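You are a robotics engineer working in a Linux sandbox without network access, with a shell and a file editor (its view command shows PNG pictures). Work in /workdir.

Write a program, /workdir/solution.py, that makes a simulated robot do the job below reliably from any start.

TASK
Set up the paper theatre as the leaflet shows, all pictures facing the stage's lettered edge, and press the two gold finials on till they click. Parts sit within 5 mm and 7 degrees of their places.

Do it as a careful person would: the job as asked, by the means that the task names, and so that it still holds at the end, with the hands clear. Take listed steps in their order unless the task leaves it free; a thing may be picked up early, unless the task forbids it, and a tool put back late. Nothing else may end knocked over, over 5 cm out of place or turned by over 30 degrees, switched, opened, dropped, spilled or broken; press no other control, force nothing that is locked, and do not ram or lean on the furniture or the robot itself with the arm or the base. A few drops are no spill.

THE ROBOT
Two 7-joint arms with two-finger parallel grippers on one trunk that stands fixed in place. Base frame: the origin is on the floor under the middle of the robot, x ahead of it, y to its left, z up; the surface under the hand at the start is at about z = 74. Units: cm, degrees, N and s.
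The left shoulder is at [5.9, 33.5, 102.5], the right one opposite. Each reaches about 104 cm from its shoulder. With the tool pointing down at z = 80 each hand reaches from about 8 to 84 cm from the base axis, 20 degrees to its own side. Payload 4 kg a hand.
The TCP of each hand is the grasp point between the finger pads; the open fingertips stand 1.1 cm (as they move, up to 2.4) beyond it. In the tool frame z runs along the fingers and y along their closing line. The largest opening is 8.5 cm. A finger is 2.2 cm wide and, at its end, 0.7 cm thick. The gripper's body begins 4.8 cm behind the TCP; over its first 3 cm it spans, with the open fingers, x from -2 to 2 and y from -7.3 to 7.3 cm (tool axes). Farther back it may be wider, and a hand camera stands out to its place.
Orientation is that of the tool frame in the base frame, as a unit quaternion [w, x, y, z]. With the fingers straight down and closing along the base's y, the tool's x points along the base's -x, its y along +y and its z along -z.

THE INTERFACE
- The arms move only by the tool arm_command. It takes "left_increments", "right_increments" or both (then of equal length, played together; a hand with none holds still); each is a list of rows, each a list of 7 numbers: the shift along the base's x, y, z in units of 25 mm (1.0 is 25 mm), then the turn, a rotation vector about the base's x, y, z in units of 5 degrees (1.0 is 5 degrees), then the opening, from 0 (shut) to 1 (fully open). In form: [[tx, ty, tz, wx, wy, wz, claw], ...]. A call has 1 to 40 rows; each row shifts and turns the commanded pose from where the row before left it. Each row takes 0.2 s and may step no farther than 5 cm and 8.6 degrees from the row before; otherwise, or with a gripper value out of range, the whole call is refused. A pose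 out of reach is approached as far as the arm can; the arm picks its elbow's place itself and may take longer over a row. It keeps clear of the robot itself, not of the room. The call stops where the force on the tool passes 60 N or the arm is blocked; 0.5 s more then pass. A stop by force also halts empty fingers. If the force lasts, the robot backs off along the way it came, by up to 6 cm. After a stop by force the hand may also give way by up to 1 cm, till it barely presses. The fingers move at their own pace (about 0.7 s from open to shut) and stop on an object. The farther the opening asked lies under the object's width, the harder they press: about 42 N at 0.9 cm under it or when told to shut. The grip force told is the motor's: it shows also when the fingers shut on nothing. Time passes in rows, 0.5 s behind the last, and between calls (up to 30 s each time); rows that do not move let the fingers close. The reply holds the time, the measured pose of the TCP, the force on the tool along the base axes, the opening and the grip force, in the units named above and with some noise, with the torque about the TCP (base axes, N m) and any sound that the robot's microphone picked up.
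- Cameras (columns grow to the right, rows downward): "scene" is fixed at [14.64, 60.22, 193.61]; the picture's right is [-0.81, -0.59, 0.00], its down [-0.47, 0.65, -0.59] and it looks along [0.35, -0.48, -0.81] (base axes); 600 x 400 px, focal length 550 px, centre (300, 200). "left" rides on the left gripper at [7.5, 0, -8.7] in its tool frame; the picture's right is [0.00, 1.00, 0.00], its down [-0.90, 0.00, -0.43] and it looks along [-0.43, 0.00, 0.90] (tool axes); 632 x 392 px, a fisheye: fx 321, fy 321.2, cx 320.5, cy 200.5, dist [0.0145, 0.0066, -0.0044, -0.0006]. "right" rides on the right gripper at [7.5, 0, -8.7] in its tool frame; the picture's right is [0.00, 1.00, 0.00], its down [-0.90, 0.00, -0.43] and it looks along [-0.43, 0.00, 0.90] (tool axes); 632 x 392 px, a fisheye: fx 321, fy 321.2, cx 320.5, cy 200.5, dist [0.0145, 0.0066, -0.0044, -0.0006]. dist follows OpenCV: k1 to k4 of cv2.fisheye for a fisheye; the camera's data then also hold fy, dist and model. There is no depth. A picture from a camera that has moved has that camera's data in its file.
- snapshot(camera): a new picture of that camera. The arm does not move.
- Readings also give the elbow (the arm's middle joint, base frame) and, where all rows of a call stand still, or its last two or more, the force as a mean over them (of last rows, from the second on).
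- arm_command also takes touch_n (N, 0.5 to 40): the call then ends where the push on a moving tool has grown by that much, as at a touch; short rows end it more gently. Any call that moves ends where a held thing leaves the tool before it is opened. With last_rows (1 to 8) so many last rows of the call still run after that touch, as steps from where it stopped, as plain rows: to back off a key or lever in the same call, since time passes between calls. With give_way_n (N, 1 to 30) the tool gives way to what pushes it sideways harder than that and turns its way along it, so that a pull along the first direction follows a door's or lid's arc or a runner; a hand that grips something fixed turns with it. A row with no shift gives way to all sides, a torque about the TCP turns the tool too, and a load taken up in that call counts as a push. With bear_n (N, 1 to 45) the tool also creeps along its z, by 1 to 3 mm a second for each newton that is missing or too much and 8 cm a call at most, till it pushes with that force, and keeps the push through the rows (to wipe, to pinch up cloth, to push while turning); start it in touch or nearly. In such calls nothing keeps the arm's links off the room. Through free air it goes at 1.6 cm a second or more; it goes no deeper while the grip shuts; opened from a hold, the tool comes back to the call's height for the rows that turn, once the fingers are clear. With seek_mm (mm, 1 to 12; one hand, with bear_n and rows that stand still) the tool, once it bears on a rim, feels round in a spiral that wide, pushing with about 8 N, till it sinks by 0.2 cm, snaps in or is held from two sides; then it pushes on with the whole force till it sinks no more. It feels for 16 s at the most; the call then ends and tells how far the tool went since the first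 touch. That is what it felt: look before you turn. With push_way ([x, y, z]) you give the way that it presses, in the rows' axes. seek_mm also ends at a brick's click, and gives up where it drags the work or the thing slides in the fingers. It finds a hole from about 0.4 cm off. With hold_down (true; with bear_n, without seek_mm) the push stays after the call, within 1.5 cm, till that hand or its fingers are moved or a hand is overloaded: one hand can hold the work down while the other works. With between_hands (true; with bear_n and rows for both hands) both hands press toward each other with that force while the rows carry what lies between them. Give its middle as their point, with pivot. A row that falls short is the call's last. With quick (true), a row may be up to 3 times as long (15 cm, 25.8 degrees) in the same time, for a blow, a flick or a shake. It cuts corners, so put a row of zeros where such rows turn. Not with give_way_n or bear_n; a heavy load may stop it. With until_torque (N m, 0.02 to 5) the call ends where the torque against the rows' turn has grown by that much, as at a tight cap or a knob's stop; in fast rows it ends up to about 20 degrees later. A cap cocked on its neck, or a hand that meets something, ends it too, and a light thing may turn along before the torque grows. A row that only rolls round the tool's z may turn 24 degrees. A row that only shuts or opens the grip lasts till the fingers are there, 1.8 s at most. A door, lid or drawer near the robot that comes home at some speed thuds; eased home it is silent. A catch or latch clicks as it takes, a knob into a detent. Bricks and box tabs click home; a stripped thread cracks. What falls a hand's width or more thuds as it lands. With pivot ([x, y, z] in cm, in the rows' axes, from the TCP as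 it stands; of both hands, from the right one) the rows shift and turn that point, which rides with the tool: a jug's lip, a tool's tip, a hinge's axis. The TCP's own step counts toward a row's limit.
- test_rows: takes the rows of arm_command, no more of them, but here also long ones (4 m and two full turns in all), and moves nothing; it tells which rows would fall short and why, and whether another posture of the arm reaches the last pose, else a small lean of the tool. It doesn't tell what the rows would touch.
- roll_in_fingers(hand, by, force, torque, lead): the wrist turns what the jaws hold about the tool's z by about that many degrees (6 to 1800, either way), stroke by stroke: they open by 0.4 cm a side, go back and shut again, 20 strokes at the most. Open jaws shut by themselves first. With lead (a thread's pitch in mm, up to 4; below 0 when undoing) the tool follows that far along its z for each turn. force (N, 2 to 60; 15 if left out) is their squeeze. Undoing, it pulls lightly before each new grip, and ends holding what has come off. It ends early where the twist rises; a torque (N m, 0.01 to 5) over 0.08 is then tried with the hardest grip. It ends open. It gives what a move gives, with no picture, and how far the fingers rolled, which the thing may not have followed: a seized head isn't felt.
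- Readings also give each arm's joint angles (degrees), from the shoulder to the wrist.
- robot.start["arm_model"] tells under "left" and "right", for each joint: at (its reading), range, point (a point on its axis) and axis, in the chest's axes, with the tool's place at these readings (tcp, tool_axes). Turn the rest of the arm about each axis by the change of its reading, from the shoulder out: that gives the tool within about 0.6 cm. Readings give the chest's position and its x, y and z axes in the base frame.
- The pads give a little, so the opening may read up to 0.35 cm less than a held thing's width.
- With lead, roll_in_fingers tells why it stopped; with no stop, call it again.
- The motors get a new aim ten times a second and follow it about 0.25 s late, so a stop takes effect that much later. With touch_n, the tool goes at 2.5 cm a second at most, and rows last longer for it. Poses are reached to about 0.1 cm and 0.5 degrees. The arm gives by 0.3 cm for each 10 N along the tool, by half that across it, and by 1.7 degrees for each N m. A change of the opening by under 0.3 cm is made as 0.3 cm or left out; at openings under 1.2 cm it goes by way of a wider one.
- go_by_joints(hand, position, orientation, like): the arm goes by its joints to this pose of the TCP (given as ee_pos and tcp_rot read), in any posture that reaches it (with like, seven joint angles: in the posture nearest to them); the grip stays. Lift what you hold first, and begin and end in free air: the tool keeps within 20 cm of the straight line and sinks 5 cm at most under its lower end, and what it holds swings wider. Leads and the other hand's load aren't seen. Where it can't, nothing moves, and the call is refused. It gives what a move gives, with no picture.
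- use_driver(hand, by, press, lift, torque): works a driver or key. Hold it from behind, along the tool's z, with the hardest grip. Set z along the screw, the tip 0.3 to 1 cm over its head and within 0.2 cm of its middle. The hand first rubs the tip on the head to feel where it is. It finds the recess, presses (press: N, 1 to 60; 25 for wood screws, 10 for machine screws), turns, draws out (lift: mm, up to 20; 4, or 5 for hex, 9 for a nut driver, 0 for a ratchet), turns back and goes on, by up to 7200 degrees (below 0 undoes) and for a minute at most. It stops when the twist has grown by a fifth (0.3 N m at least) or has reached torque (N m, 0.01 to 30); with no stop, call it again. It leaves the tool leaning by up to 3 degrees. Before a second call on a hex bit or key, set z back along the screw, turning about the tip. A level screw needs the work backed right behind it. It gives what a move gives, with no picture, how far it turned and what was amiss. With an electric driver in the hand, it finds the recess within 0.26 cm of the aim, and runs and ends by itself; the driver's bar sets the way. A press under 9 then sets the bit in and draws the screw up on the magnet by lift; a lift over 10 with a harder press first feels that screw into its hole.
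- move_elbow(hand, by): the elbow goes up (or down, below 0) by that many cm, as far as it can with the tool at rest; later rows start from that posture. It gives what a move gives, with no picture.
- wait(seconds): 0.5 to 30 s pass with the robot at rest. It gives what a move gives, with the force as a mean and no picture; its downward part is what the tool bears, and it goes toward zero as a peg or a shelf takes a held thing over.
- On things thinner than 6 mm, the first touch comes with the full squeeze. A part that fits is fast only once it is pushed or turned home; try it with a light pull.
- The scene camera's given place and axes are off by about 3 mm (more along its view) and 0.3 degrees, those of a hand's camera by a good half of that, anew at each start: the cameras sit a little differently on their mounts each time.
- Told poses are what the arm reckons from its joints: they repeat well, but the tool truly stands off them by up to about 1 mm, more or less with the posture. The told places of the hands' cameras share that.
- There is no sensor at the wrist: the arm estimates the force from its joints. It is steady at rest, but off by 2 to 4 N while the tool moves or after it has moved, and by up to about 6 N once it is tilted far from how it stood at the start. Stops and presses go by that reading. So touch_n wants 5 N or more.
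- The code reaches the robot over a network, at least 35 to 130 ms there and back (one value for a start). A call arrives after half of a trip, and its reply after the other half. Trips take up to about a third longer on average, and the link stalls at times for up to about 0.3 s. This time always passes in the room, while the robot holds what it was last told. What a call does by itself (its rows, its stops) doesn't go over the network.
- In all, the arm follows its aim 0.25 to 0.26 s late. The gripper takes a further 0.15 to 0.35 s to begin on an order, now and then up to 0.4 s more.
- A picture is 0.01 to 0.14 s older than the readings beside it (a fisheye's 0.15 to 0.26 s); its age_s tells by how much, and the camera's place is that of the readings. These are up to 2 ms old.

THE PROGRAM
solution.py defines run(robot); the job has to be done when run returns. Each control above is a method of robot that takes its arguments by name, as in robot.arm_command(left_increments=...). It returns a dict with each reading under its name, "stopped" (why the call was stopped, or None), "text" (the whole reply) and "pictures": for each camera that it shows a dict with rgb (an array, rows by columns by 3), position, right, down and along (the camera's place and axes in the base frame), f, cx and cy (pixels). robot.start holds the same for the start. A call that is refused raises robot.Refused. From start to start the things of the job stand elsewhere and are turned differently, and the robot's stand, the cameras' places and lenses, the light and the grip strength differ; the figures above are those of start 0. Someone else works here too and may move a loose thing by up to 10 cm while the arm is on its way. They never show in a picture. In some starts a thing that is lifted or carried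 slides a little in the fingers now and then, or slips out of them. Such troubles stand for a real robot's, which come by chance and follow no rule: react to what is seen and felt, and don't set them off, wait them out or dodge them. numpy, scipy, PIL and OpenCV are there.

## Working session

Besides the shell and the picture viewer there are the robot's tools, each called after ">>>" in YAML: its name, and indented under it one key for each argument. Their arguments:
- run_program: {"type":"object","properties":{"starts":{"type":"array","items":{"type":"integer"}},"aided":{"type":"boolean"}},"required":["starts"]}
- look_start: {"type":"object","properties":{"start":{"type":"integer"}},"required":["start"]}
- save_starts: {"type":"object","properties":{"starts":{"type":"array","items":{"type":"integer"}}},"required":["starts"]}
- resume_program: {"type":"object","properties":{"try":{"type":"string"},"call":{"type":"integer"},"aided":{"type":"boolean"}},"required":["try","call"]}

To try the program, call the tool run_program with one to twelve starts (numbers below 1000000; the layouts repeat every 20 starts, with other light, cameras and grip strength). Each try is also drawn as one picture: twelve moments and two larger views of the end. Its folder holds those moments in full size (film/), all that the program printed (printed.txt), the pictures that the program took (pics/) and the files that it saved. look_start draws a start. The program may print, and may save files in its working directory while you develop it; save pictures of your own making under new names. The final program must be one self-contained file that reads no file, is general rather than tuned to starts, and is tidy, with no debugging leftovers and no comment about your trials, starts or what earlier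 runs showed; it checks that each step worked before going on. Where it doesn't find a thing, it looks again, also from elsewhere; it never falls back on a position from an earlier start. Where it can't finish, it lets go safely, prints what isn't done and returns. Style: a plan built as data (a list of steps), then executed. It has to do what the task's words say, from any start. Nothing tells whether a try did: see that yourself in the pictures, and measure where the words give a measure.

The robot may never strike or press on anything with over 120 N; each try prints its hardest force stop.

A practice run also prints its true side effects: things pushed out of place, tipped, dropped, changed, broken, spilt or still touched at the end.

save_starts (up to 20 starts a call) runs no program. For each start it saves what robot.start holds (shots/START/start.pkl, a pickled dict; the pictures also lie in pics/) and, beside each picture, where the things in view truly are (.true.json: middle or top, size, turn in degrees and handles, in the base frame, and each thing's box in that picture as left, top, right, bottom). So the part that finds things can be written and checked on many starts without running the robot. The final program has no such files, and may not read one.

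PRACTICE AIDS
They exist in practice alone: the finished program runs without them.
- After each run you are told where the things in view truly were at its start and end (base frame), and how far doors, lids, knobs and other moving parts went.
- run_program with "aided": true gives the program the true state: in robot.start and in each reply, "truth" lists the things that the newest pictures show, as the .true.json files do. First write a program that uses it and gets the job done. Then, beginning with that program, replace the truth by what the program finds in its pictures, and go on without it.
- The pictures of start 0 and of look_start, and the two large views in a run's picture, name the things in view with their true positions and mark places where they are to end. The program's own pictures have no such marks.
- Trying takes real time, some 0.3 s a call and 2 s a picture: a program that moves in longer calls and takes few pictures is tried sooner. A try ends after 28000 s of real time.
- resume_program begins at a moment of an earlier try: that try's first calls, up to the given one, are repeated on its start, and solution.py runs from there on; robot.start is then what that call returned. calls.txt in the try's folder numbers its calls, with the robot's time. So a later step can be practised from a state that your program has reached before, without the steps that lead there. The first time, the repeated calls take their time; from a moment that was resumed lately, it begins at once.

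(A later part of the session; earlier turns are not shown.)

```bash
cd /workdir && cat src/f_looking.py
```

```text
# ---------------------------------------------------------------- looking

# From where a thing is best seen: the direction from it to the eye, and how far off.
Sight = namedtuple("Sight", "bearing elevation distance")
WORK_AREA = (36, 92, -56, 60)
ADRIFT = (1, 1, 1, 10, 10, 10)  # the leeway of a part that nothing guides
SURVEYS = ({"left": (52, 17, 104, 0, 5, 0), "right": (52, -19, 104, 0, 5, 0)},
           {"left": (46, 36, 106, -15, 10, 0), "right": (48, -6, 106, 0, 10, 0)},
           {"left": (48, 6, 106, 0, 10, 0), "right": (46, -36, 106, 15, 10, 0)})


def front_of(pose):
    """The bearing toward which a part's picture faces."""
    return yaw_of(pose) - 90


def toward_arm(arm, pose):
    """The bearing from a pose to the arm's shoulder."""
    x, y, _ = arm.chain.shoulder - pose[:3, 3]
    return np.degrees(np.arctan2(y, x))


def outlooks(rig, arm, thing, pose, sight, near):
    """Tool poses from which the hand's camera would see a thing well: the best, and likest to near, first."""
    screens = rig.scene.screens(thing) + rig.other(arm).bulk(thing)
    own, near, target = Gripper.at(arm.opening).boxes, aim_of(near), apply(pose, thing.focus)

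    @cache
    def seen_from(swerve, rise, farther):
        way = turn(2, sight.bearing + swerve) @ turn(1, -min(sight.elevation + rise, 88))
        eye = target + (sight.distance + farther) * way[:3, 0]
        points = apply(pose, thing.edges(apply(inverse(pose), eye)).points)
        some = points[::len(points) // 40 + 1]
        return eye, some[~screens.hide(eye, some)], len(points) / max(len(some), 1), len(points)

    def cost(option):
        swerve, rise, farther, spin, tilt = option
        return abs(swerve) / 300 + abs(rise) / 200 + farther / 80 + abs(spin) / 600 + abs(tilt - 0.5 * near[4]) / 500

    waiting, whole = [], max(seen_from(0, 0, 0)[3], 1)
    options = product((0, -20, 20, -40, 40), (0, 12, -12, 24), (0, 5, 11),
                      (0, -30, 30, -60, 60, -90, 90, -135, 135, 180), (0, 20, -20, 40, -40))
    for index, option in enumerate(sorted(options, key=cost)):
        while waiting and waiting[0][0] <= cost(option):
            yield heappop(waiting)[2]
        eye, points, weight, _ = seen_from(*option[:3])
        tool = tool_pose((0, 0, 0, near[3] + option[3], option[4], 0))
        tool[:3, 3] = eye - (tool @ arm.camera)[:3, 3]
        if len(points) and arm.chain.spare(tool) > 1.5 and arm.chain.ease(tool) > 13:
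            camera = Camera(arm.lens, tool @ arm.camera, own.moved(tool))
            share = min(1.0, weight * (camera.sees(points) & camera.frames(camera.project(points), 25)).sum() / whole)
            if share > 0.3:
                heappush(waiting, (cost(option) + 0.7 * (1 - share), index, tool))
    while waiting:
        yield heappop(waiting)[2]


def look_at(rig, arm, thing, sight, near=None, pose=None):
    """Takes the hand to where it sees the thing, and gives its view."""
    obstacles = rig.obstacles(arm)
    tools = outlooks(rig, arm, thing, thing.pose if pose is None else pose, sight, arm.tool if near is None else near)
    clear = (tool for tool in tools if all(obstacles.clearance(tool, opening) > 1.0 for opening in (arm.opening, 2.0)))
    for tool in islice(clear, 25):
        route = rig.route(arm, tool)
        if route is not None:
            rig.follow(arm, route[0])
            return rig.snapshot(arm)
    raise Unseen(f"the {arm.hand} hand can't get a view of the {thing.name}")


def views_of(rig, arm, thing, swerves, elevation, distance):
    """Views of a thing from those of these sides that the hand can get to, counted from the arm's own side."""
    for swerve in swerves:
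        with suppress(Unseen):
            yield look_at(rig, arm, thing, Sight(toward_arm(arm, thing.pose) + swerve, elevation, distance))


def dressed(scene, slab):
    """The edges of a slab together with those of the parts on it, as a function of the eye."""
    riders = scene.riders(slab)

    def edges(eye):
        sets = []
        for thing, local in [(slab, np.eye(4))] + [(part, part.local) for part in riders]:
            own = thing.edges(apply(inverse(local), eye)).moved(local)
            others = sum((part.boxes.moved(part.local) for part in riders if part is not thing),
                         Boxes() if thing is slab else slab.boxes.moved(shift(z=-0.2)))
            sets.append(own.only(~others.hide(eye, own.points)))
        return Edges.joined(sets)

    return edges


def around(pose, shifts, turns):
    return np.array([pose @ placed(x, y, 0, yaw) for yaw, x, y in product(turns, shifts, shifts)])


def find_slabs(scene, views):
    """Searches the whole table for the stage and the boards, which it tells apart by what stands on them."""
    found = {}
    for kind in ([scene.stage], scene.boards):
        rim, rated = partial(slab_edges, kind[0].size, kind[0].to_table), []
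        for pose in sweep_level(views, rim(50 * UP), kind[0].top, WORK_AREA, range(0, 180, 3)):
            near = around(pose, np.arange(-2.4, 2.5, 0.4), range(-4, 5, 2))
            fit = fit_pose(rim, near[match_poses(rim, near, views, 0.4).argmax()], views, (1, 1, 0, 0, 0, 3), (0.6, 0.3))
            for slab, flip in product(kind if fit.count > 25 else (), (0, 180)):
                whole = fit_pose(dressed(scene, slab), fit.pose @ turn(2, flip), views, (0.5, 0.5, 0, 0, 0, 1), (0.3, 0.15))
                stayed = slab.pose is not None and gap(whole.pose, slab.pose)[0] < 15 and gap(whole.pose, slab.pose)[1] < 60
                if whole.share > 0.25:
                    rated.append((whole.share * whole.count * (3 if stayed else 1), slab, whole.pose))
        for _, slab, pose in sorted(rated, key=lambda entry: -entry[0]):
            if slab not in found and all(gap(pose, other)[0] > 20 for other in found.values()):
                found[slab] = pose
    return found


def find_room(scene, views):
    """Finds the leaflet, and the right wall by the end of the green table top."""
    poses = [placed(x, y, TABLE_Z, yaw) for x, y, yaw
             in product(np.arange(75, 97, 1.5), np.arange(-21, 22, 1.5), range(-105, -74, 3))]
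    scores = match_poses(scene.leaflet.edges, poses, views, 1.0, most=60)
    fit = fit_pose(scene.leaflet.edges, poses[scores.argmax()], views, (2, 2, 0, 0, 0, 4), (1.2, 0.6, 0.3))
    if scores.max() > 0.35 and fit.share > 0.3:
        scene.leaflet.put(fit.pose)
    end = Edges.line((40, 0, 0), (95, 0, 0), (0, -1, 0), (0, 1, 0.3), 0.0, spacing=1.0)
    poses = [shift(0, y, TABLE_Z) for y in np.arange(-74, -50, 0.5)]
    scores = match_poses(lambda eye: end, poses, views, 1.2, scene.screens())
    if scores.max() > 0.4:
        end = poses[scores.argmax()][1, 3]
        scene.wall = end + np.clip(UNSEEN_WALL - 2 - end, 0.5, 2)


def gold_balls(scene, view, screens):
    """The gold balls that one view shows lying about: (how sure, middle)."""
    _, reddish, yellowish = np.moveaxis(view.tones, -1, 0)
    gold = np.clip((yellowish - 0.9) / 0.5, 0, 1) * np.clip((0.95 - np.abs(reddish - 0.6)) / 0.3, 0, 1)
    gold = cv2.GaussianBlur(gold.astype(np.float32), (0, 0), 1.5)
    spots = np.stack(np.meshgrid(np.arange(25, 105, 0.4), np.arange(-68, 68, 0.4), 0), -1).reshape(-1, 3)
    spots[:, 2] = scene.ground(spots) + BALL_RADIUS
    spots = spots[sample(gold, view.project(spots))[:, 0] > 0.3]
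    spots = spots[view.sees(spots + 0.5 * UP) & ~screens.hide(view.eye, spots + 0.5 * UP, 0.4)]
    if not len(spots):
        return []
    toward = unit(view.eye - spots)
    first, angle = unit(np.cross(toward, (0.6, 0.8, 0.01)))[:, None], np.arange(12)[:, None] * np.pi / 6
    ring = np.cos(angle) * first + np.sin(angle) * np.cross(toward[:, None], first)
    inside, outside = (sample(gold, view.project(spots[:, None] + radius * ring))[..., 0].mean(1) for radius in (0.75, 1.7))
    scores, balls = inside - outside, []
    while scores.max() > 0.3:
        best = scores.argmax()
        fit = fit_pose(Finial.ball, shift(*spots[best]), [view], (0.5, 0.5, 0.3, 0, 0, 0), (0.5, 0.25), screens)
        if fit.share > 0.4 and fit.count > 9:
            balls.append((scores[best] * fit.count, fit.pose[:3, 3]))
        scores[norm(np.cross(spots - spots[best], toward[best])) < 2.0] = 0
    return balls


def spot_finials(rig, views):
    """Notes where the loose finials lie; one that isn't in sight stays where it was last seen."""
    scene, held = rig.scene, [arm.load for arm in rig.arms.values()]
    loose = [part for part in map(scene.parts.get, FINIALS) if part.base is not scene.stage and part not in held]
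    screens = scene.screens(*loose) + (Boxes() if scene.leaflet.pose is None else bulk_of([scene.leaflet]))
    seen = sorted((ball for view in views for ball in gold_balls(scene, view, screens)), key=lambda ball: -ball[0])
    hidden = [part.pose[:3, 3] for part in loose if part.pose is not None
              and not any(view.sees(part.pose[None, :3, 3] + 0.5 * UP, screens)[0] for view in views)]
    balls = []
    for ball in [middle for _, middle in seen] + hidden:
        if len(balls) < len(loose) and all(norm(ball - other) > 2.1 for other in balls):
            balls.append(ball)
    for part in loose:
        if part.pose is not None:
            balls.sort(key=lambda ball: norm(ball - part.pose[:3, 3]))
        part.put(shift(*balls.pop(0)) if balls else None)


def hover(rig, arm, aim):
    """Takes the open hand to an aim high over the table, or near it."""
    rig.go(arm, *(tool_pose(np.add(aim, (0, 0, rise, arm.side * spin, 0, 0))) for spin, rise in product((0, 25, -40), (0, 6))))
    rig.set_opening(arm, 8.5)


def survey(rig):
    """Looks over the table from above, from further places as long as something is missing.

    While a part is held, only the free hand looks, and only the stage is needed.
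    """
    views, arms = [], [arm for arm in rig.arms.values() if arm.load is None]
    needed = rig.scene.slabs if len(arms) == 2 else [rig.scene.stage]
    for arm in sorted(rig.arms.values(), key=Arm.outboard):
        if arm not in arms or arm.outboard() < 12:
            rig.rest(arm)
    for aims in SURVEYS:
        for arm in sorted(arms, key=lambda arm: -abs(aims[arm.hand][1])):
            hover(rig, arm, aims[arm.hand])
        views += [rig.snapshot(arm) for arm in arms]
        found = find_slabs(rig.scene, views)
        if all(slab in found for slab in needed):
            for slab, pose in found.items():
                slab.put(pose)
            find_room(rig.scene, views + [rig.view(rig.robot.snapshot(camera="scene")["pictures"]["scene"])])
            return spot_finials(rig, views)
    raise Trouble("the stage and the two boards aren't all to be seen")


def calibrate(rig, hand):
    """Learns how the hand's camera sits on its mount, by seeing the stage from four sides."""
    arm, stage = rig.arms[hand], rig.scene.stage
    rig.rest(rig.other(arm))
    rig.set_opening(arm, 8.5)
    views = []
    for quarter, (x, y) in enumerate(((-8, 7), (0, -2), (-5, 7), (0, -2))):
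        aims = [(*stage.pose[:3, 3] + (x, arm.side * y, height), arm.side * 90 * quarter, 0, 0) for height in (13, 18, 24)]
        rig.go(arm, *(arm.chain.drawn_in(tool_pose(aim), 2.0) for aim in aims))
        views.append(rig.snapshot(arm))
    edges = dressed(rig.scene, stage)
    fits = [fit_pose(edges, stage.pose @ turn(2, flip), views, (1, 1, 0, 0, 0, 3), (0.6, 0.3)) for flip in (0, 180)]
    mount, fit = fit_mount(edges, max(fits, key=lambda fit: fit.count).pose, views, arm.mount)
    if fit.share < 0.45:
        raise Trouble("the stage isn't where it was seen")
    arm.mount = mount
    stage.put(fit.pose)


def track(rig, slab, view, *held):
    """Takes the slab's pose anew from a close view."""
    screens = rig.scene.screens(slab, *rig.scene.riders(slab)) + sum(held, Boxes())
    fit = fit_pose(dressed(rig.scene, slab), slab.pose, [view], (0.5, 0.5, 0, 0, 0, 1), (0.5, 0.25, 0.1), screens)
    if fit.share < 0.3 or fit.count < 20:
        raise Trouble(f"the {slab.name} isn't where it was seen")
    slab.put(fit.pose)


def check_unmoved(rig, part, view):
    """Makes sure that a part, or the board that carries it, is still where it was seen."""
    scene, board = rig.scene, part.base
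    thing, edges = (part, part.all_edges) if board is None else (board, dressed(scene, board))
    fit = fit_pose(edges, thing.pose, [view], (0.5, 0.5, 0, 0, 0, 0), screens=scene.screens(thing, *scene.riders(thing)))
    if fit.expected > 12 and (fit.share < 0.25 or gap(fit.pose, thing.pose)[0] > 0.4):
        raise Trouble(f"the {thing.name} has moved")


def measure(rig, part, views, guess, leeway):
    """The part's pose near a guess, or None if it isn't seen there."""
    fit = fit_pose(part.edges, guess, views, leeway, screens=rig.scene.screens(part))
    return fit.pose if fit.share > 0.35 and fit.count > 10 else None


def resting_poses(scene, part, patch, fall):
    """Poses of a part that has fallen so, all over a patch: one set for each way that it may be turned."""
    steps = np.arange(-patch.radius, patch.radius, 0.8)
    spots = np.array([(x, y, 0) for x, y in product(steps, steps) if np.hypot(x, y) < patch.radius]) + patch.pose[:3, 3]
    body = part.points[::len(part.points) // 30] - part.focus
    for yaw in np.linspace(0, 360, int(np.clip(6 * norm(body).max(), 26, 72)), endpoint=False):
        way = turn(2, yaw) @ turn(0, fall[0]) @ turn(1, fall[1])
        points = spots[:, None] + apply(way, body)
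        rises = (scene.ground(points.reshape(-1, 3)).reshape(len(spots), -1) - points[..., 2]).max(1) + 0.1
        poses = np.tile(way, (len(spots), 1, 1))
        poses[:, :3, 3] = spots + rises[:, None] * UP - apply(way, part.focus)
        yield poses


def measure_fallen(rig, part, patch, views):
    """The pose of a part that lies, leans or stands anyhow on a patch; None if it isn't there."""
    scene, middle = rig.scene, shift(*(part.points.min(0) + part.points.max(0)) / 2)
    screens, best = scene.screens(part), Fit(None, 0, 0)
    fitted = partial(fit_pose, part.all_edges, views=views, leeway=ADRIFT, spans=(0.6, 0.4, 0.25, 0.1), screens=screens)

    def guesses():
        board, local = scene.home_of(part)
        yield [board.pose @ local, scene.place_of(part)]
        for fall in part.falls:
            rated = []
            for poses in resting_poses(scene, part, patch, fall):
                scores = match_poses(part.all_edges, poses, views, 0.35, screens, most=40)
                rated.append((scores.max(), poses[scores.argmax()]))
            yield [pose for _, pose in sorted(rated, key=lambda entry: -entry[0])[:3]]

    for poses in guesses():
        fits = [fitted(pose) for pose in poses]
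        fits += [fitted(fit.pose @ middle @ turn(0, 180) @ inverse(middle)) for fit in fits if fit.share > 0.6]
        best = max([best] + [fit for fit in fits if fit.count > 70], key=lambda fit: fit.share ** 4 * fit.count)
        if best.share > 0.82:
            break
    return best.pose if best.share > 0.7 else None


def find_fallen(rig, part):
    """Searches where the part was lost, then all round that, and looks at what it finds from close by."""
    patches = [Patch(*part.lost_at + 14 * np.array(step)) for step in product((0, -1, 1), repeat=2)]
    for patch in sorted(patches, key=lambda patch: norm(patch.pose[:2, 3] - part.lost_at)):
        arm = rig.arms["left" if patch.pose[1, 3] > 0 else "right"]
        rig.rest(rig.other(arm))
        rig.set_opening(arm, 8.5)
        views = list(islice(views_of(rig, arm, patch, (0, -90, 90, 180, -45, 45), 60, 31), 4))
        part.put(measure_fallen(rig, part, patch, views) if views else None)
        if part.pose is not None:
            close = Patch(*apply(part.pose, part.focus)[:2], radius=5)
            views += islice(views_of(rig, arm, close, (45, -45, 135, -135), 58, 21), 2)
            fit = fit_pose(part.all_edges, part.pose, views, ADRIFT, screens=rig.scene.screens(part))
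            part.put(fit.pose if fit.share > 0.65 else None)
        if part.pose is not None:
            return
    raise Trouble(f"the {part.name} is nowhere to be seen")


def measure_finial(rig, part, views, middle):
    """The pose of a finial whose ball is near this point, whichever way it is turned; None if there is none."""
    screens = rig.scene.screens(part)
    ball = fit_pose(part.ball, shift(*middle), views, (0.4, 0.4, 0.4, 0, 0, 0), (0.6, 0.3), screens).pose
    floor = shift(*ball[:2, 3], rig.scene.ground(ball[None, :3, 3])[0])
    lying = abs(ball[2, 3] - floor[2, 3] - BALL_RADIUS) < 0.6
    if lying:
        ball = fit_pose(part.ball, raised(floor, BALL_RADIUS), views, (0.4, 0.4, 0.03, 0, 0, 0), (0.6, 0.3), screens).pose
    turns = [turn(2, 137.5 * index) @ turn(1, np.degrees(np.arccos(0.4 - (index + 0.5) / 65))) for index in range(90)]
    scores = np.array([match_poses(part.edges, [ball @ way], views, 0.1, screens)[0] for way in turns])
    fits = [fit_pose(part.edges, ball @ turns[index], views, (0.06, 0.06, 0.06, 10, 10, 0), (0.3, 0.15, 0.1), screens)
            for index in np.argsort(-scores)[:4]]
    best = max(fits, key=lambda fit: fit.share * fit.count)
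    standing = fit_pose(part.edges, raised(floor, BALL_HEIGHT), views, part.leeway, (0.3, 0.15, 0.1), screens)
    best = standing if standing.share > best.share and standing.count > 15 else best
    return best.pose if best.share > 0.5 and best.count > 15 else None


def measure_peg(part, view, place):
    """A finial's place, by its peg."""
    near = around(place, np.arange(-0.9, 0.91, 0.1), (0,))
    fit = fit_pose(part.peg, near[match_poses(part.peg, near, [view], 0.1).argmax()], [view], part.leeway, (0.2, 0.1))
    if fit.share < 0.35:
        raise Trouble(f"the peg for the {part.name} isn't to be seen")
    return fit.pose
```

```bash
cd /workdir && cat src/g_skills.py
```

```text
# ---------------------------------------------------------------- taking and setting parts

PLAY = 1.2                      # how much wider than a part the fingers stand around it
ARMS_DISAGREE = 0.35            # by how much one hand's camera may misplace the other hand
LIFT = 2.0                      # how far a part is drawn straight up out of its board

# A way to take a part: the tool's pose in the base frame and in the part's, and the poses that lead there.
# A pinch is the width of a part that lies so flat that the fingertips have to feel for the table beside it.
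Hold = namedtuple("Hold", "merit take grip opening pinch way", defaults=[0, None])


def rated_poses(arm, obstacles, part, pose, grip, rise, most_cost, margin=0.25):
    """The tool poses for one grip on the variants of a part's pose: (merit, tool pose), the best first."""
    found, planner = [], Planner(arm, obstacles, part.thickness + PLAY)
    for variant, cost in part.variants:
        tool = pose @ variant @ grip
        spare = arm.chain.spare(raised(tool, rise))
        if cost > most_cost or spare < LEAST_SPARE + margin or cost and any(merit > 4 - cost for merit, _ in found):
            continue
        room = planner.clearance(tool)
        joints = planner.posture(tool, 8 + 8 * margin) if room > margin else None
        if joints is not None:
            ease, swing = min(arm.chain.room(joints) / 30, 1), np.abs(joints - arm.joints).max() / 6
            found.append((1.5 * min(room, 1.2) + 0.3 * min(spare, 4) + ease - swing - cost, tool))
    return sorted(found, key=lambda entry: -entry[0])


def holds_on(rig, arm, part):
    """The ways to take a part that stands upright."""
    obstacles = rig.obstacles(arm, part)
    return [Hold(merit + rating, take, grip, part.thickness + PLAY + 0.4 * abs(aim_of(inverse(part.pose) @ take)[5]))
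            for grip, merit in part.grips for rating, take in rated_poses(arm, obstacles, part, part.pose, grip, LIFT, 7)[:3]]


def choose_hold(rig, arm, part, holds):
    """The best of these holds by which the part can also be set in its place, or None."""
    around, others = rig.obstacles(arm), rig.obstacles(arm, part)
    options = [(hold.merit + rating, index, put) for index, hold in enumerate(holds)
               for rating, put in rated_poses(arm, others, part, rig.scene.place_of(part), hold.grip, part.depth + 1, 2)[:4]]
    options.sort(key=lambda option: -option[0])
    way_to = cache(lambda index: Planner(arm, around, holds[index].opening).route(arm.tool, arm.joints, holds[index].take))
    for _, index, put in options[:40]:
        hold, there = holds[index], way_to(index)
        laden = Planner(arm, others, part.thickness, apply(inverse(hold.grip), part.points))
        if there and laden.route(raised(hold.take, LIFT), there[1], part.waiting(put), 10):
            return hold._replace(way=there[0])
    return None


def first_reachable(rig, arm, holds, run_up=0.0):
    """The first of these holds to which there is a way; it may end in a straight run along the fingers."""
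    obstacles = rig.obstacles(arm)
    for hold in holds:
        route = Planner(arm, obstacles, hold.opening).route(arm.tool, arm.joints, hold.take @ shift(z=-run_up))
        if route:
            return hold._replace(way=route[0] + [hold.take @ shift(z=1 - back) for back in np.arange(run_up, 0, -1)])
    return None


def seize(rig, arm, part, hold):
    """Brings the fingers around a part, shuts them and notes how it sits in them."""
    rig.set_opening(arm, hold.opening)
    split = max((index + 1 for index, step in enumerate(hold.way) if isinstance(step, Leap) or gap(step, hold.take)[0] > 3.5),
                default=0)
    rig.follow(arm, hold.way[:split])
    check_unmoved(rig, part, rig.snapshot(arm))
    rig.follow(arm, hold.way[split:], touch_n=12)
    if hold.pinch and rig.slide(arm, 1.3 * arm.tool[:3, 2], 0.15, touch_n=6)["stopped"]:
        rig.slide(arm, (fingertip(arm.opening) - fingertip(hold.pinch)) * arm.tool[:3, 2])
    off = inverse(arm.tool) @ hold.take
    rig.set_opening(arm, max(hold.pinch - 0.6, 0.0))
    if not arm.asked + 0.15 < arm.opening < hold.opening - PLAY + 0.3:
        rig.set_opening(arm, hold.opening)
        raise Trouble(f"the fingers missed the {part.name}")
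    arm.load, arm.carried = part, nudge((off[0, 3], 0, off[2, 3], 0, rotvec(off)[1], 0)) @ inverse(hold.grip)
    part.put(None)


def pick_up(rig, arm, part, hold):
    seize(rig, arm, part, hold)
    rig.slide(arm, LIFT * UP, 0.7)


def take(rig, arm, part):
    """Looks at a part on its board, grips it and draws it out."""
    def best_hold():
        hold = choose_hold(rig, arm, part, holds_on(rig, arm, part))
        if hold is None:
            raise Trouble(f"the {arm.hand} hand finds no grip for the {part.name}")
        return hold

    board = part.base
    rig.set_opening(arm, part.thickness + PLAY)
    near = best_hold().take
    beside = front_of(part.pose) if isinstance(part, CutOut) else aim_of(near)[3] + 90
    view = look_at(rig, arm, part, Sight(beside, 52, 19), near)
    track(rig, board, view)
    pose = measure(rig, part, [view], part.pose, part.leeway)
    if pose is None:
        part.lose(part.pose)
        raise Trouble(f"the {part.name} isn't to be seen on its board")
    part.put(pose, board)
    pick_up(rig, arm, part, best_hold())


def puts_for(rig, arm):
    """The tool's poses with its load in its place, the best first."""
    part = arm.load
    rated = rated_poses(arm, rig.obstacles(arm), part, rig.scene.place_of(part), inverse(arm.carried), part.depth + 1, 2, 0)
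    return [put for _, put in rated[:10]]


def suits_place(rig, arm):
    """Whether the hand, as it holds its load, can get it to its place."""
    return not arm.asked and any(rig.route(arm, arm.load.waiting(put)) for put in puts_for(rig, arm))


def bring_over(rig, arm):
    """Carries the load to just over its place and looks at both there; gives the tool's pose at the place."""
    scene, part, puts = rig.scene, arm.load, puts_for(rig, arm)
    variant = inverse(scene.place_of(part)) @ puts[rig.go(arm, *map(part.waiting, puts))] @ arm.carried
    view = rig.snapshot(arm)
    held = part.in_fingers(view, arm.tool @ arm.carried)
    arm.carried = inverse(arm.tool) @ held
    if isinstance(part, Finial):
        return measure_peg(part, view, scene.place_of(part)) @ variant @ inverse(arm.carried)
    track(rig, scene.stage, view, part.boxes.moved(held))
    return scene.place_of(part) @ variant @ inverse(arm.carried)


def line_up(rig, arm, put):
    """Brings the load's foot exactly over where it is at this tool pose, just clear of the place's rim."""
    part, foot = arm.load, arm.carried[:3, 3]
    over = raised(put, max(arm.tool[2, 3] - put[2, 3], part.depth + 0.8))
    rig.drive(arm, [between(arm.sent, over, 0.5), over, raised(put, part.depth + 0.4)], still=1)
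    offset = (apply(put, foot) - apply(arm.tool, foot)) * (1, 1, 0)
    if norm(offset) > 0.07:
        rig.slide(arm, offset)


def lower_straight(rig, arm, put):
    """Lowers the load gently, then more firmly; tells how far short of the bottom it stays."""
    line_up(rig, arm, put)
    rig.slide(arm, -(arm.load.depth + 0.48) * UP, 0.25, touch_n=8)
    if 0.25 < arm.tool[2, 3] - put[2, 3] < arm.load.depth + 0.25:
        rig.press(arm, 12)
    return arm.tool[2, 3] - put[2, 3]


def lower_corner_first(rig, arm, put):
    """A long tab jams when set in level, so one corner goes in and along to the slot's end before the other comes down."""
    def tipped(side, angle, inward, height):
        corner = arm.carried @ shift(side * tab_half(arm.load.name))
        return put @ corner @ shift(-side * inward, 0, height) @ turn(1, side * angle) @ inverse(corner)

    stations = np.array([(3.5, 0.9, 0.45), (3.5, -0.55, 0.45), (0, -0.55, 0.45), (0, 0, -0.08)])
    side = max((1, -1), key=lambda side: arm.chain.spare(tipped(side, *stations[0])))
    entry = tipped(side, *stations[0, :2], 0)
    line_up(rig, arm, entry)
    if rig.slide(arm, (stations[0, 2] - TAB - 0.4) * UP, 0.2, touch_n=6)["stopped"]:
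        return arm.tool[2, 3] - entry[2, 3]
    rig.drive(arm, [tipped(side, *station) for start, end in pairwise(stations) for station in np.linspace(start, end, 6)[1:]],
              touch_n=12)
    return arm.tool[2, 3] - put[2, 3]


def inspect_load(rig, arm):
    """Shows the load to the other hand's camera, to learn how it sits in the fingers now."""
    part, other, side = arm.load, rig.other(arm), arm.side
    grip = shift(*inverse(arm.carried)[:3, 3])
    rig.go(arm, *(placed(x, side * y, z, yaw) @ inverse(grip) @ inverse(arm.carried)
                  for z, (x, y), yaw in product((101, 108), ((36, 10), (42, 16)), 90 - side * np.array((90, 60, 115)))))
    rig.set_opening(other, 8.5)
    held, flat = arm.tool @ arm.carried, isinstance(part, CutOut)
    view = look_at(rig, other, part, Sight(front_of(held), 25, 23), pose=held)
    slides = [held @ grip @ nudge((x, 0, z, 0, angle, 0)) @ inverse(grip) for angle, x, z
              in product(range(-30, 31, 2), np.arange(-1.5, 1.6, 0.3), np.arange(-2.7, 1.6, 0.3) if flat else (0,))]
    guess = slides[match_poses(part.edges, slides, [view], 0.2).argmax()]
    pose = measure(rig, part, [view], guess, (1, 0.05, flat, 0, 5, 0))
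    rig.rest(other)
    if pose is None:
        raise Trouble(f"the {part.name} isn't to be seen in the fingers")
    slide = inverse(held @ grip) @ pose @ grip
    sideways = slide[0, 3] if abs(slide[0, 3]) > ARMS_DISAGREE else 0
    arm.carried = arm.carried @ grip @ nudge((sideways, 0, slide[2, 3], 0, rotvec(slide)[1], 0)) @ inverse(grip)


def let_go(rig, arm, base=None):
    """Leaves the load lying loose, or in its place in the stage."""
    part, pose, arm.load = arm.load, arm.tool @ arm.carried, None
    part.put(pose if base is None else raised(pose, rig.scene.place_of(part)[2, 3] - pose[2, 3]), base)
    rig.set_opening(arm, arm.opening + (0.7 if isinstance(part, Finial) else PLAY))


def insert(rig, arm):
    """Brings the load into its place; where it doesn't go in, tries a little to each side, then looks at it again."""
    part = arm.load
    pecks = cycle(way * np.array(peck) for peck in part.pecks for way in (1, -1))
    lower = lower_corner_first if isinstance(part, Backdrop) else lower_straight
    for _ in range(3):
        put = bring_over(rig, arm)
        across = unit(put[:3, 1] * (1, 1, 0))
        for x, y in ((0, 0), *islice(pecks, 4)):
            short = lower(rig, arm, shift(*x * np.cross(UP, across) + y * across) @ put)
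            if short < part.slack:
                return
            rig.slide(arm, (max(part.depth - short, 0) + 1.2) * UP)
            if short > part.depth + 0.4:
                break
        if not isinstance(part, Finial):
            inspect_load(rig, arm)
        if isinstance(part, Arch):
            sight_posts(rig, OTHER[arm.hand])
            rig.rest(rig.other(arm))
    raise Trouble(f"the {part.name} won't go into its place")


def in_place(scene, part, pose):
    """Whether a pose is the part's place; a round part may be turned any way about its axis."""
    if pose is None:
        return False
    off = inverse(scene.stage.pose @ PLACES[part.name]) @ pose
    distance, angle = gap(off, np.eye(4) if isinstance(part, CutOut) else turn(2, yaw_of(off)))
    return distance < 0.5 and angle < 6


def seen_in_place(rig, part, view):
    """Whether this view shows the part in its place; notes how it stands there."""
    stage = rig.scene.stage
    for guess in (stage.pose @ PLACES[part.name], part.pose):
        pose = measure(rig, part, [view], guess, np.maximum(part.leeway, (0.3, 0.1, 0.3, 2.5, 3, 0)))
        if in_place(rig.scene, part, pose):
            part.put(pose, stage, settled=True)
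            return True
    return False


def views_in_stage(rig, arm, part, distance):
    """Up to three views of a part that stands in the stage, from different sides."""
    stage, view = rig.scene.stage, None
    ahead = front_of(stage.pose) - toward_arm(arm, part.pose) if isinstance(part, CutOut) else 0
    for view in islice(views_of(rig, arm, part, np.add(ahead, (0, 35, -35, 70, -70)), 52, distance), 3):
        track(rig, stage, view)
        yield view
    if view is None:
        raise Unseen(f"the {arm.hand} hand can't get a view of the {part.name}")


def confirm(rig, arm, part):
    if not any(seen_in_place(rig, part, view) for view in views_in_stage(rig, arm, part, 20)):
        part.lose(part.pose)
        raise Trouble(f"the {part.name} isn't seen in its place")


def holds_on_fallen(rig, arm, part):
    """The ways to take a part however it lies: best so that it can go to its place, else so that the other hand can take it."""
    obstacles, place, holds = rig.obstacles(arm, part), rig.scene.place_of(part), []
    direct = [(variant @ grip, 4 + merit, 0) for variant, cost in part.variants if not cost for grip, merit in part.grips]
    others = [apply(grip, Gripper.at(part.thickness + PLAY).points) for grip, _, _ in direct[::3]]
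    for index, (grip, merit, pinch) in enumerate([*direct, *part.rescues()]):
        take, width = part.pose @ grip, pinch or part.thickness
        if take[2, 2] > 0.1 or arm.chain.spare(raised(take, 5)) < LEAST_SPARE or arm.chain.ease(take) < 6:
            continue
        room = min(obstacles.clearance(take @ shift(z=-back), width + play) for back, play in ((0, 0), (0, PLAY), (2, PLAY)))
        if room < TIGHT:
            continue
        if index < len(direct):
            freedom = 2.0 * bool(rated_poses(arm, obstacles, part, place, grip, part.depth + 1, 2))
        else:
            freedom = min(np.median([Gripper.at(width).boxes.moved(grip).distance(points) for points in others]), 2.0)
        if freedom > 0.4:
            holds.append(Hold(merit + min(room, 1) + freedom - 2 * take[2, 2], take, grip, width + PLAY, pinch))
    return sorted(holds, key=lambda hold: -hold.merit)


def gather(rig, part):
    """Picks a fallen part up with the nearer hand, or else the other one; gives that arm."""
    for arm in sorted(rig.arms.values(), key=lambda arm: norm(arm.chain.shoulder - part.pose[:3, 3])):
        rig.rest(rig.other(arm))
        hold = first_reachable(rig, arm, holds_on_fallen(rig, arm, part)[:40], 4.0)
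        if hold is not None:
            pick_up(rig, arm, part, hold)
            return arm
    raise Trouble(f"no hand finds a grip on the fallen {part.name}")


def offers(arm):
    """Tool poses at which the hand holds its load about upright in front of the robot, the easiest first."""
    side, rated = arm.side, []
    for (x, y, z), yaw, slant in product(((40, 0, 97), (42, -6, 100), (46, 0, 105)), range(0, 360, 15), range(-45, 46, 15)):
        tool = turn(2, yaw) @ turn(1, slant) @ inverse(arm.carried)
        tool[:3, 3] = x, side * y, z
        tilt, lean = np.abs(aim_of(tool)[4:])
        if tilt < 100 and lean < 50 and side * tool[1, 2] < 0 and arm.chain.ease(tool) > 12:
            rated.append((abs(slant) / 15 + lean / 30 + x / 8 + side * tool[1, 2] - min(arm.chain.ease(tool), 30) / 15, tool))
    return [tool for _, tool in sorted(rated, key=lambda entry: entry[0])]


def hand_over(rig, giver):
    """The other hand takes the load by a grip that suits its place, else so that it can hand it back; gives that arm."""
    part, taker, tools = giver.load, rig.other(giver), offers(giver)
    rig.set_opening(taker, part.thickness + PLAY)
    for attempt in range(4):
        rig.go(giver, *tools[:30])
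        fit = fit_pose(part.all_edges, giver.tool @ giver.carried, [rig.snapshot(giver)], (0.2, 0.1, 0.2, 3, 4, 1))
        if fit.share > 0.5:
            giver.carried = inverse(giver.tool) @ fit.pose
        part.put(giver.tool @ giver.carried)
        try:
            hold = choose_hold(rig, taker, part, holds_on(rig, taker, part))
            if hold is None and attempt > 1:
                hold = first_reachable(rig, taker, holds_on_fallen(rig, taker, part)[:40], 4.0)
            if hold is not None:
                seize(rig, taker, part, hold)
                giver.load = None
                rig.set_opening(giver, min(giver.opening + PLAY, 8.5))
                rig.slide(giver, -7 * giver.tool[:3, 2])
                rig.rest(giver)
                return taker
        finally:
            part.put(None)
        tools = [tool for tool in tools if gap(tool, giver.tool)[1] > 25]
    raise Trouble(f"the {part.name} can't be handed over")


def set_part(rig, hand, name):
    scene, part = rig.scene, rig.scene.parts[name]
    arm = next((arm for arm in rig.arms.values() if arm.load is part), rig.arms[hand])
    if part.base is None and arm.load is None:
        find_fallen(rig, part)
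        part.lost_at = apply(part.pose, part.focus)[:2]
        if in_place(scene, part, part.pose):
            return part.put(part.pose, scene.stage, settled=True)
        arm = gather(rig, part)
    rig.rest(rig.other(arm))
    if part.base in scene.boards:
        take(rig, arm, part)
    if arm.load is part:
        for _ in range(2):
            if suits_place(rig, arm):
                break
            arm = hand_over(rig, arm)
        if part.lost_at is not None:
            inspect_load(rig, arm)
        insert(rig, arm)
        let_go(rig, arm, scene.stage)
    confirm(rig, arm, part)


def sight_posts(rig, hand):
    """The posts have play in their holes: sees from two sides how each of them leans."""
    arm, stage = rig.arms[hand], rig.scene.stage
    rig.rest(rig.other(arm))
    for post in map(rig.scene.parts.get, POSTS):
        views = list(islice(views_of(rig, arm, post, (-45, 45, -110, 110), 48, 20), 2))
        for view in views[-1:]:
            track(rig, stage, view)
        pose = measure(rig, post, views, rig.scene.place_of(post), post.leeway)
        if pose is None:
            raise Trouble(f"the {post.name} doesn't stand in its place")
        post.put(pose, stage)


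# ---------------------------------------------------------------- the finials

def find_finial(rig, arm, part):
    """Finds a loose finial, and sees from close by how it lies."""
    searches = iter(FINIAL_SEARCH)
    while part.pose is None:
        aim = next(searches, None)
        if aim is None:
            raise Trouble(f"the {part.name} is nowhere to be seen")
        hover(rig, arm, aim)
        spot_finials(rig, [rig.snapshot(arm)])
    sides = views_of(rig, arm, part, (-50, 40, 130, -140, -95, 85) if part.pose[0, 3] > 45 else (-110, 150, 70, -60), 58, 17)
    views = list(islice(sides, 1))
    known = part.pose
    spot_finials(rig, views)
    part.put(known if part.pose is None else part.pose)
    views += islice(sides, 1)
    part.put(measure_finial(rig, part, views, part.pose[:3, 3]) if views else None)
    if part.pose is None:
        raise Trouble(f"the {part.name} isn't where it was seen")


def askew(grip, most_tilt):
    """How far from plumb a finial held so stays, with the tool tilted by up to so much and its camera on top."""
    x, y, z = -grip[2, :3]
    slant = np.degrees(np.arctan2(x, z))
    return np.hypot(wrap(slant - np.clip(slant, -most_tilt, 10)), np.degrees(np.arcsin(y)))


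def holds_on_ball(rig, arm, part):
    """The ways to take a finial however it lies; first those by which it can be stood up."""
    obstacles, socket, holds = rig.obstacles(arm, part), -part.pose[:3, 2], []
    bearing = np.degrees(np.arctan2(socket[1], socket[0]))
    for swerve, tilt in product(range(0, 360, 10), (-30, -15, 0, 8, 16, 24, 32)):
        at_ball = tool_pose((*part.pose[:3, 3], bearing + swerve, tilt, 0))
        ease = arm.chain.ease(at_ball)
        if arm.chain.spare(raised(at_ball, LIFT + 2)) < LEAST_SPARE + 0.1 or ease < 6:
            continue
        x, y, z = socket @ at_ball[:3, :3]
        opening = 2 * max(BALL_RADIUS, BALL_HEIGHT * abs(y) + COLLAR_RADIUS * np.hypot(x, z)) + PLAY
        for beyond, aside in ((0.7, 0), (0.5, 0), (0.35, 0), (0.5, 0.55), (0.5, -0.55), (0.2, 0), (0.5, 0.8), (0.5, -0.8)):
            take = at_ball @ shift(aside, 0, beyond - fingertip(part.thickness))
            if obstacles.clearance(take, opening) > TIGHT + 0.03:
                grip = inverse(part.pose) @ take
                merit = 4 * min(beyond, 0.6) - 2 * abs(aside) - 3 * abs(y) + min(ease / 30, 1) - abs(tilt) / 60
                stands = askew(grip, STANDING_TILT) < MOST_ASKEW - 1
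                holds.append(Hold(merit + stands * (4 - askew(grip, STANDING_TILT - 10) / 15), take, grip, opening))
                break
    return sorted(holds, key=lambda hold: -hold.merit)


def take_finial(rig, arm, part):
    """Picks a finial up; if it stands upright, so that it can go on to its peg."""
    rig.set_opening(arm, 8.5)
    find_finial(rig, arm, part)
    hold = choose_hold(rig, arm, part, holds_on(rig, arm, part)) if part.pose[2, 2] > 0.99 else None
    hold = hold or first_reachable(rig, arm, holds_on_ball(rig, arm, part))
    if hold is None:
        raise Trouble(f"the {arm.hand} hand finds no grip for the {part.name}")
    pick_up(rig, arm, part, hold)


def set_down(rig, arm):
    """Stands the load on free table, or else lays it there pointing the way that the next grip on a finial needs."""
    part, chain, obstacles, options = arm.load, arm.chain, rig.obstacles(arm), []
    fingers, others = Gripper.at(part.thickness).points, bulk_of(rig.scene.standing() + rig.scene.slabs)
    spots = [spot for spot in np.array(FREE_SPOTS) if others.distance(spot[None] + UP) > 4.5]
    for yaw, tilt in product(range(0, 360, 12), range(-STANDING_TILT, 31, 6)):
        tool = tool_pose((0, 0, 0, yaw, tilt, 0))
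        pose = tool @ arm.carried
        lean, bearing = np.degrees([np.arccos(np.clip(pose[2, 2], -1, 1)), np.arctan2(pose[1, 2], pose[0, 2])])
        rests = 9 - lean / 6 if lean < MOST_ASKEW else -abs(lean - 92) / 10 - abs(bearing) / 40
        rests -= max(-tilt - 30, 0) * max(abs(wrap(yaw)) - 25, 0) / 500
        resting = apply(pose, part.points)[:, 2].min()
        lowest = min(resting, apply(tool, fingers)[:, 2].min() - 0.12)
        for spot in spots if resting - lowest < 0.35 else ():
            put = shift(*spot - (*pose[:2, 3], lowest)) @ tool
            if chain.ease(put) > 10:
                options.append((rests + min(chain.ease(put) / 15, 1.5) - abs(tilt) / 100, put))
    puts = (put for _, put in sorted(options, key=lambda option: -option[0])
            if obstacles.clearance(put, part.thickness + PLAY) > 0.1)
    rig.go(arm, *(raised(put, LIFT) for put in islice(puts, 150)))
    rig.slide(arm, (0.03 - LIFT) * UP, 0.4, touch_n=8)
    let_go(rig, arm)
    rig.slide(arm, LIFT * UP)


def grip_for_peg(rig, arm, part):
    """Takes a finial, and sets it down and takes it anew till the grip suits its peg."""
    for _ in range(5):
        if arm.load is None:
            take_finial(rig, arm, part)
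        if askew(inverse(arm.carried), 45) < 3 and suits_place(rig, arm):
            return
        set_down(rig, arm)
    raise Trouble(f"no grip on the {part.name} suits its peg")


def press_on_top(rig, arm, part):
    """Pushes a finial that sits on its peg down with the shut fingertips."""
    rig.back_off(arm)
    rig.set_opening(arm, 0.0)
    yaw, obstacles = aim_of(arm.tool)[3], rig.obstacles(arm)
    tools = (tool_pose((*part.pose[:3, 3] + 0.8 * UP, yaw + swerve, tilt, 0)) @ shift(z=-BALL_RADIUS - fingertip(0))
             for tilt, swerve in product((0, -10, -20, -30), (0, -40, 40, -80, 80, -130, 130, 180)))
    rig.go(arm, *(tool for tool in tools if arm.chain.spare(tool) > 2 and obstacles.clearance(tool, 0) > TIGHT))
    rig.press(arm, 36)
    rig.slide(arm, 2 * UP)


def press_finial(rig, hand, name):
    arm, part = rig.arms[hand], rig.scene.parts[name]
    rig.rest(rig.other(arm))
    if part.base is not rig.scene.stage:
        grip_for_peg(rig, arm, part)
        part.clicks_before = rig.clicks
        insert(rig, arm)
        for force in (19, 26):
            if rig.clicks == part.clicks_before:
                rig.press(arm, force)
        let_go(rig, arm, rig.scene.stage)
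    if rig.clicks == part.clicks_before:
        confirm(rig, arm, part)
        press_on_top(rig, arm, part)
    if rig.clicks == part.clicks_before:
        raise Trouble(f"the {name} hasn't clicked")


STANDING_TILT, MOST_ASKEW = 72, 21
FREE_SPOTS = [(x, y, TABLE_Z) for x, y in product((36, 32, 40), (-28, -22, -34, -40))]
FINIAL_SEARCH = [(x, y, 100, yaw, tilt, 0) for x, y, yaw, tilt in
                 ((58, -32, 0, 0), (72, -36, 0, 15), (58, -42, 60, 0), (66, -18, -60, 0), (42, -28, 0, 0), (44, 0, 0, 0), (66, 10, 0, 10))]
```

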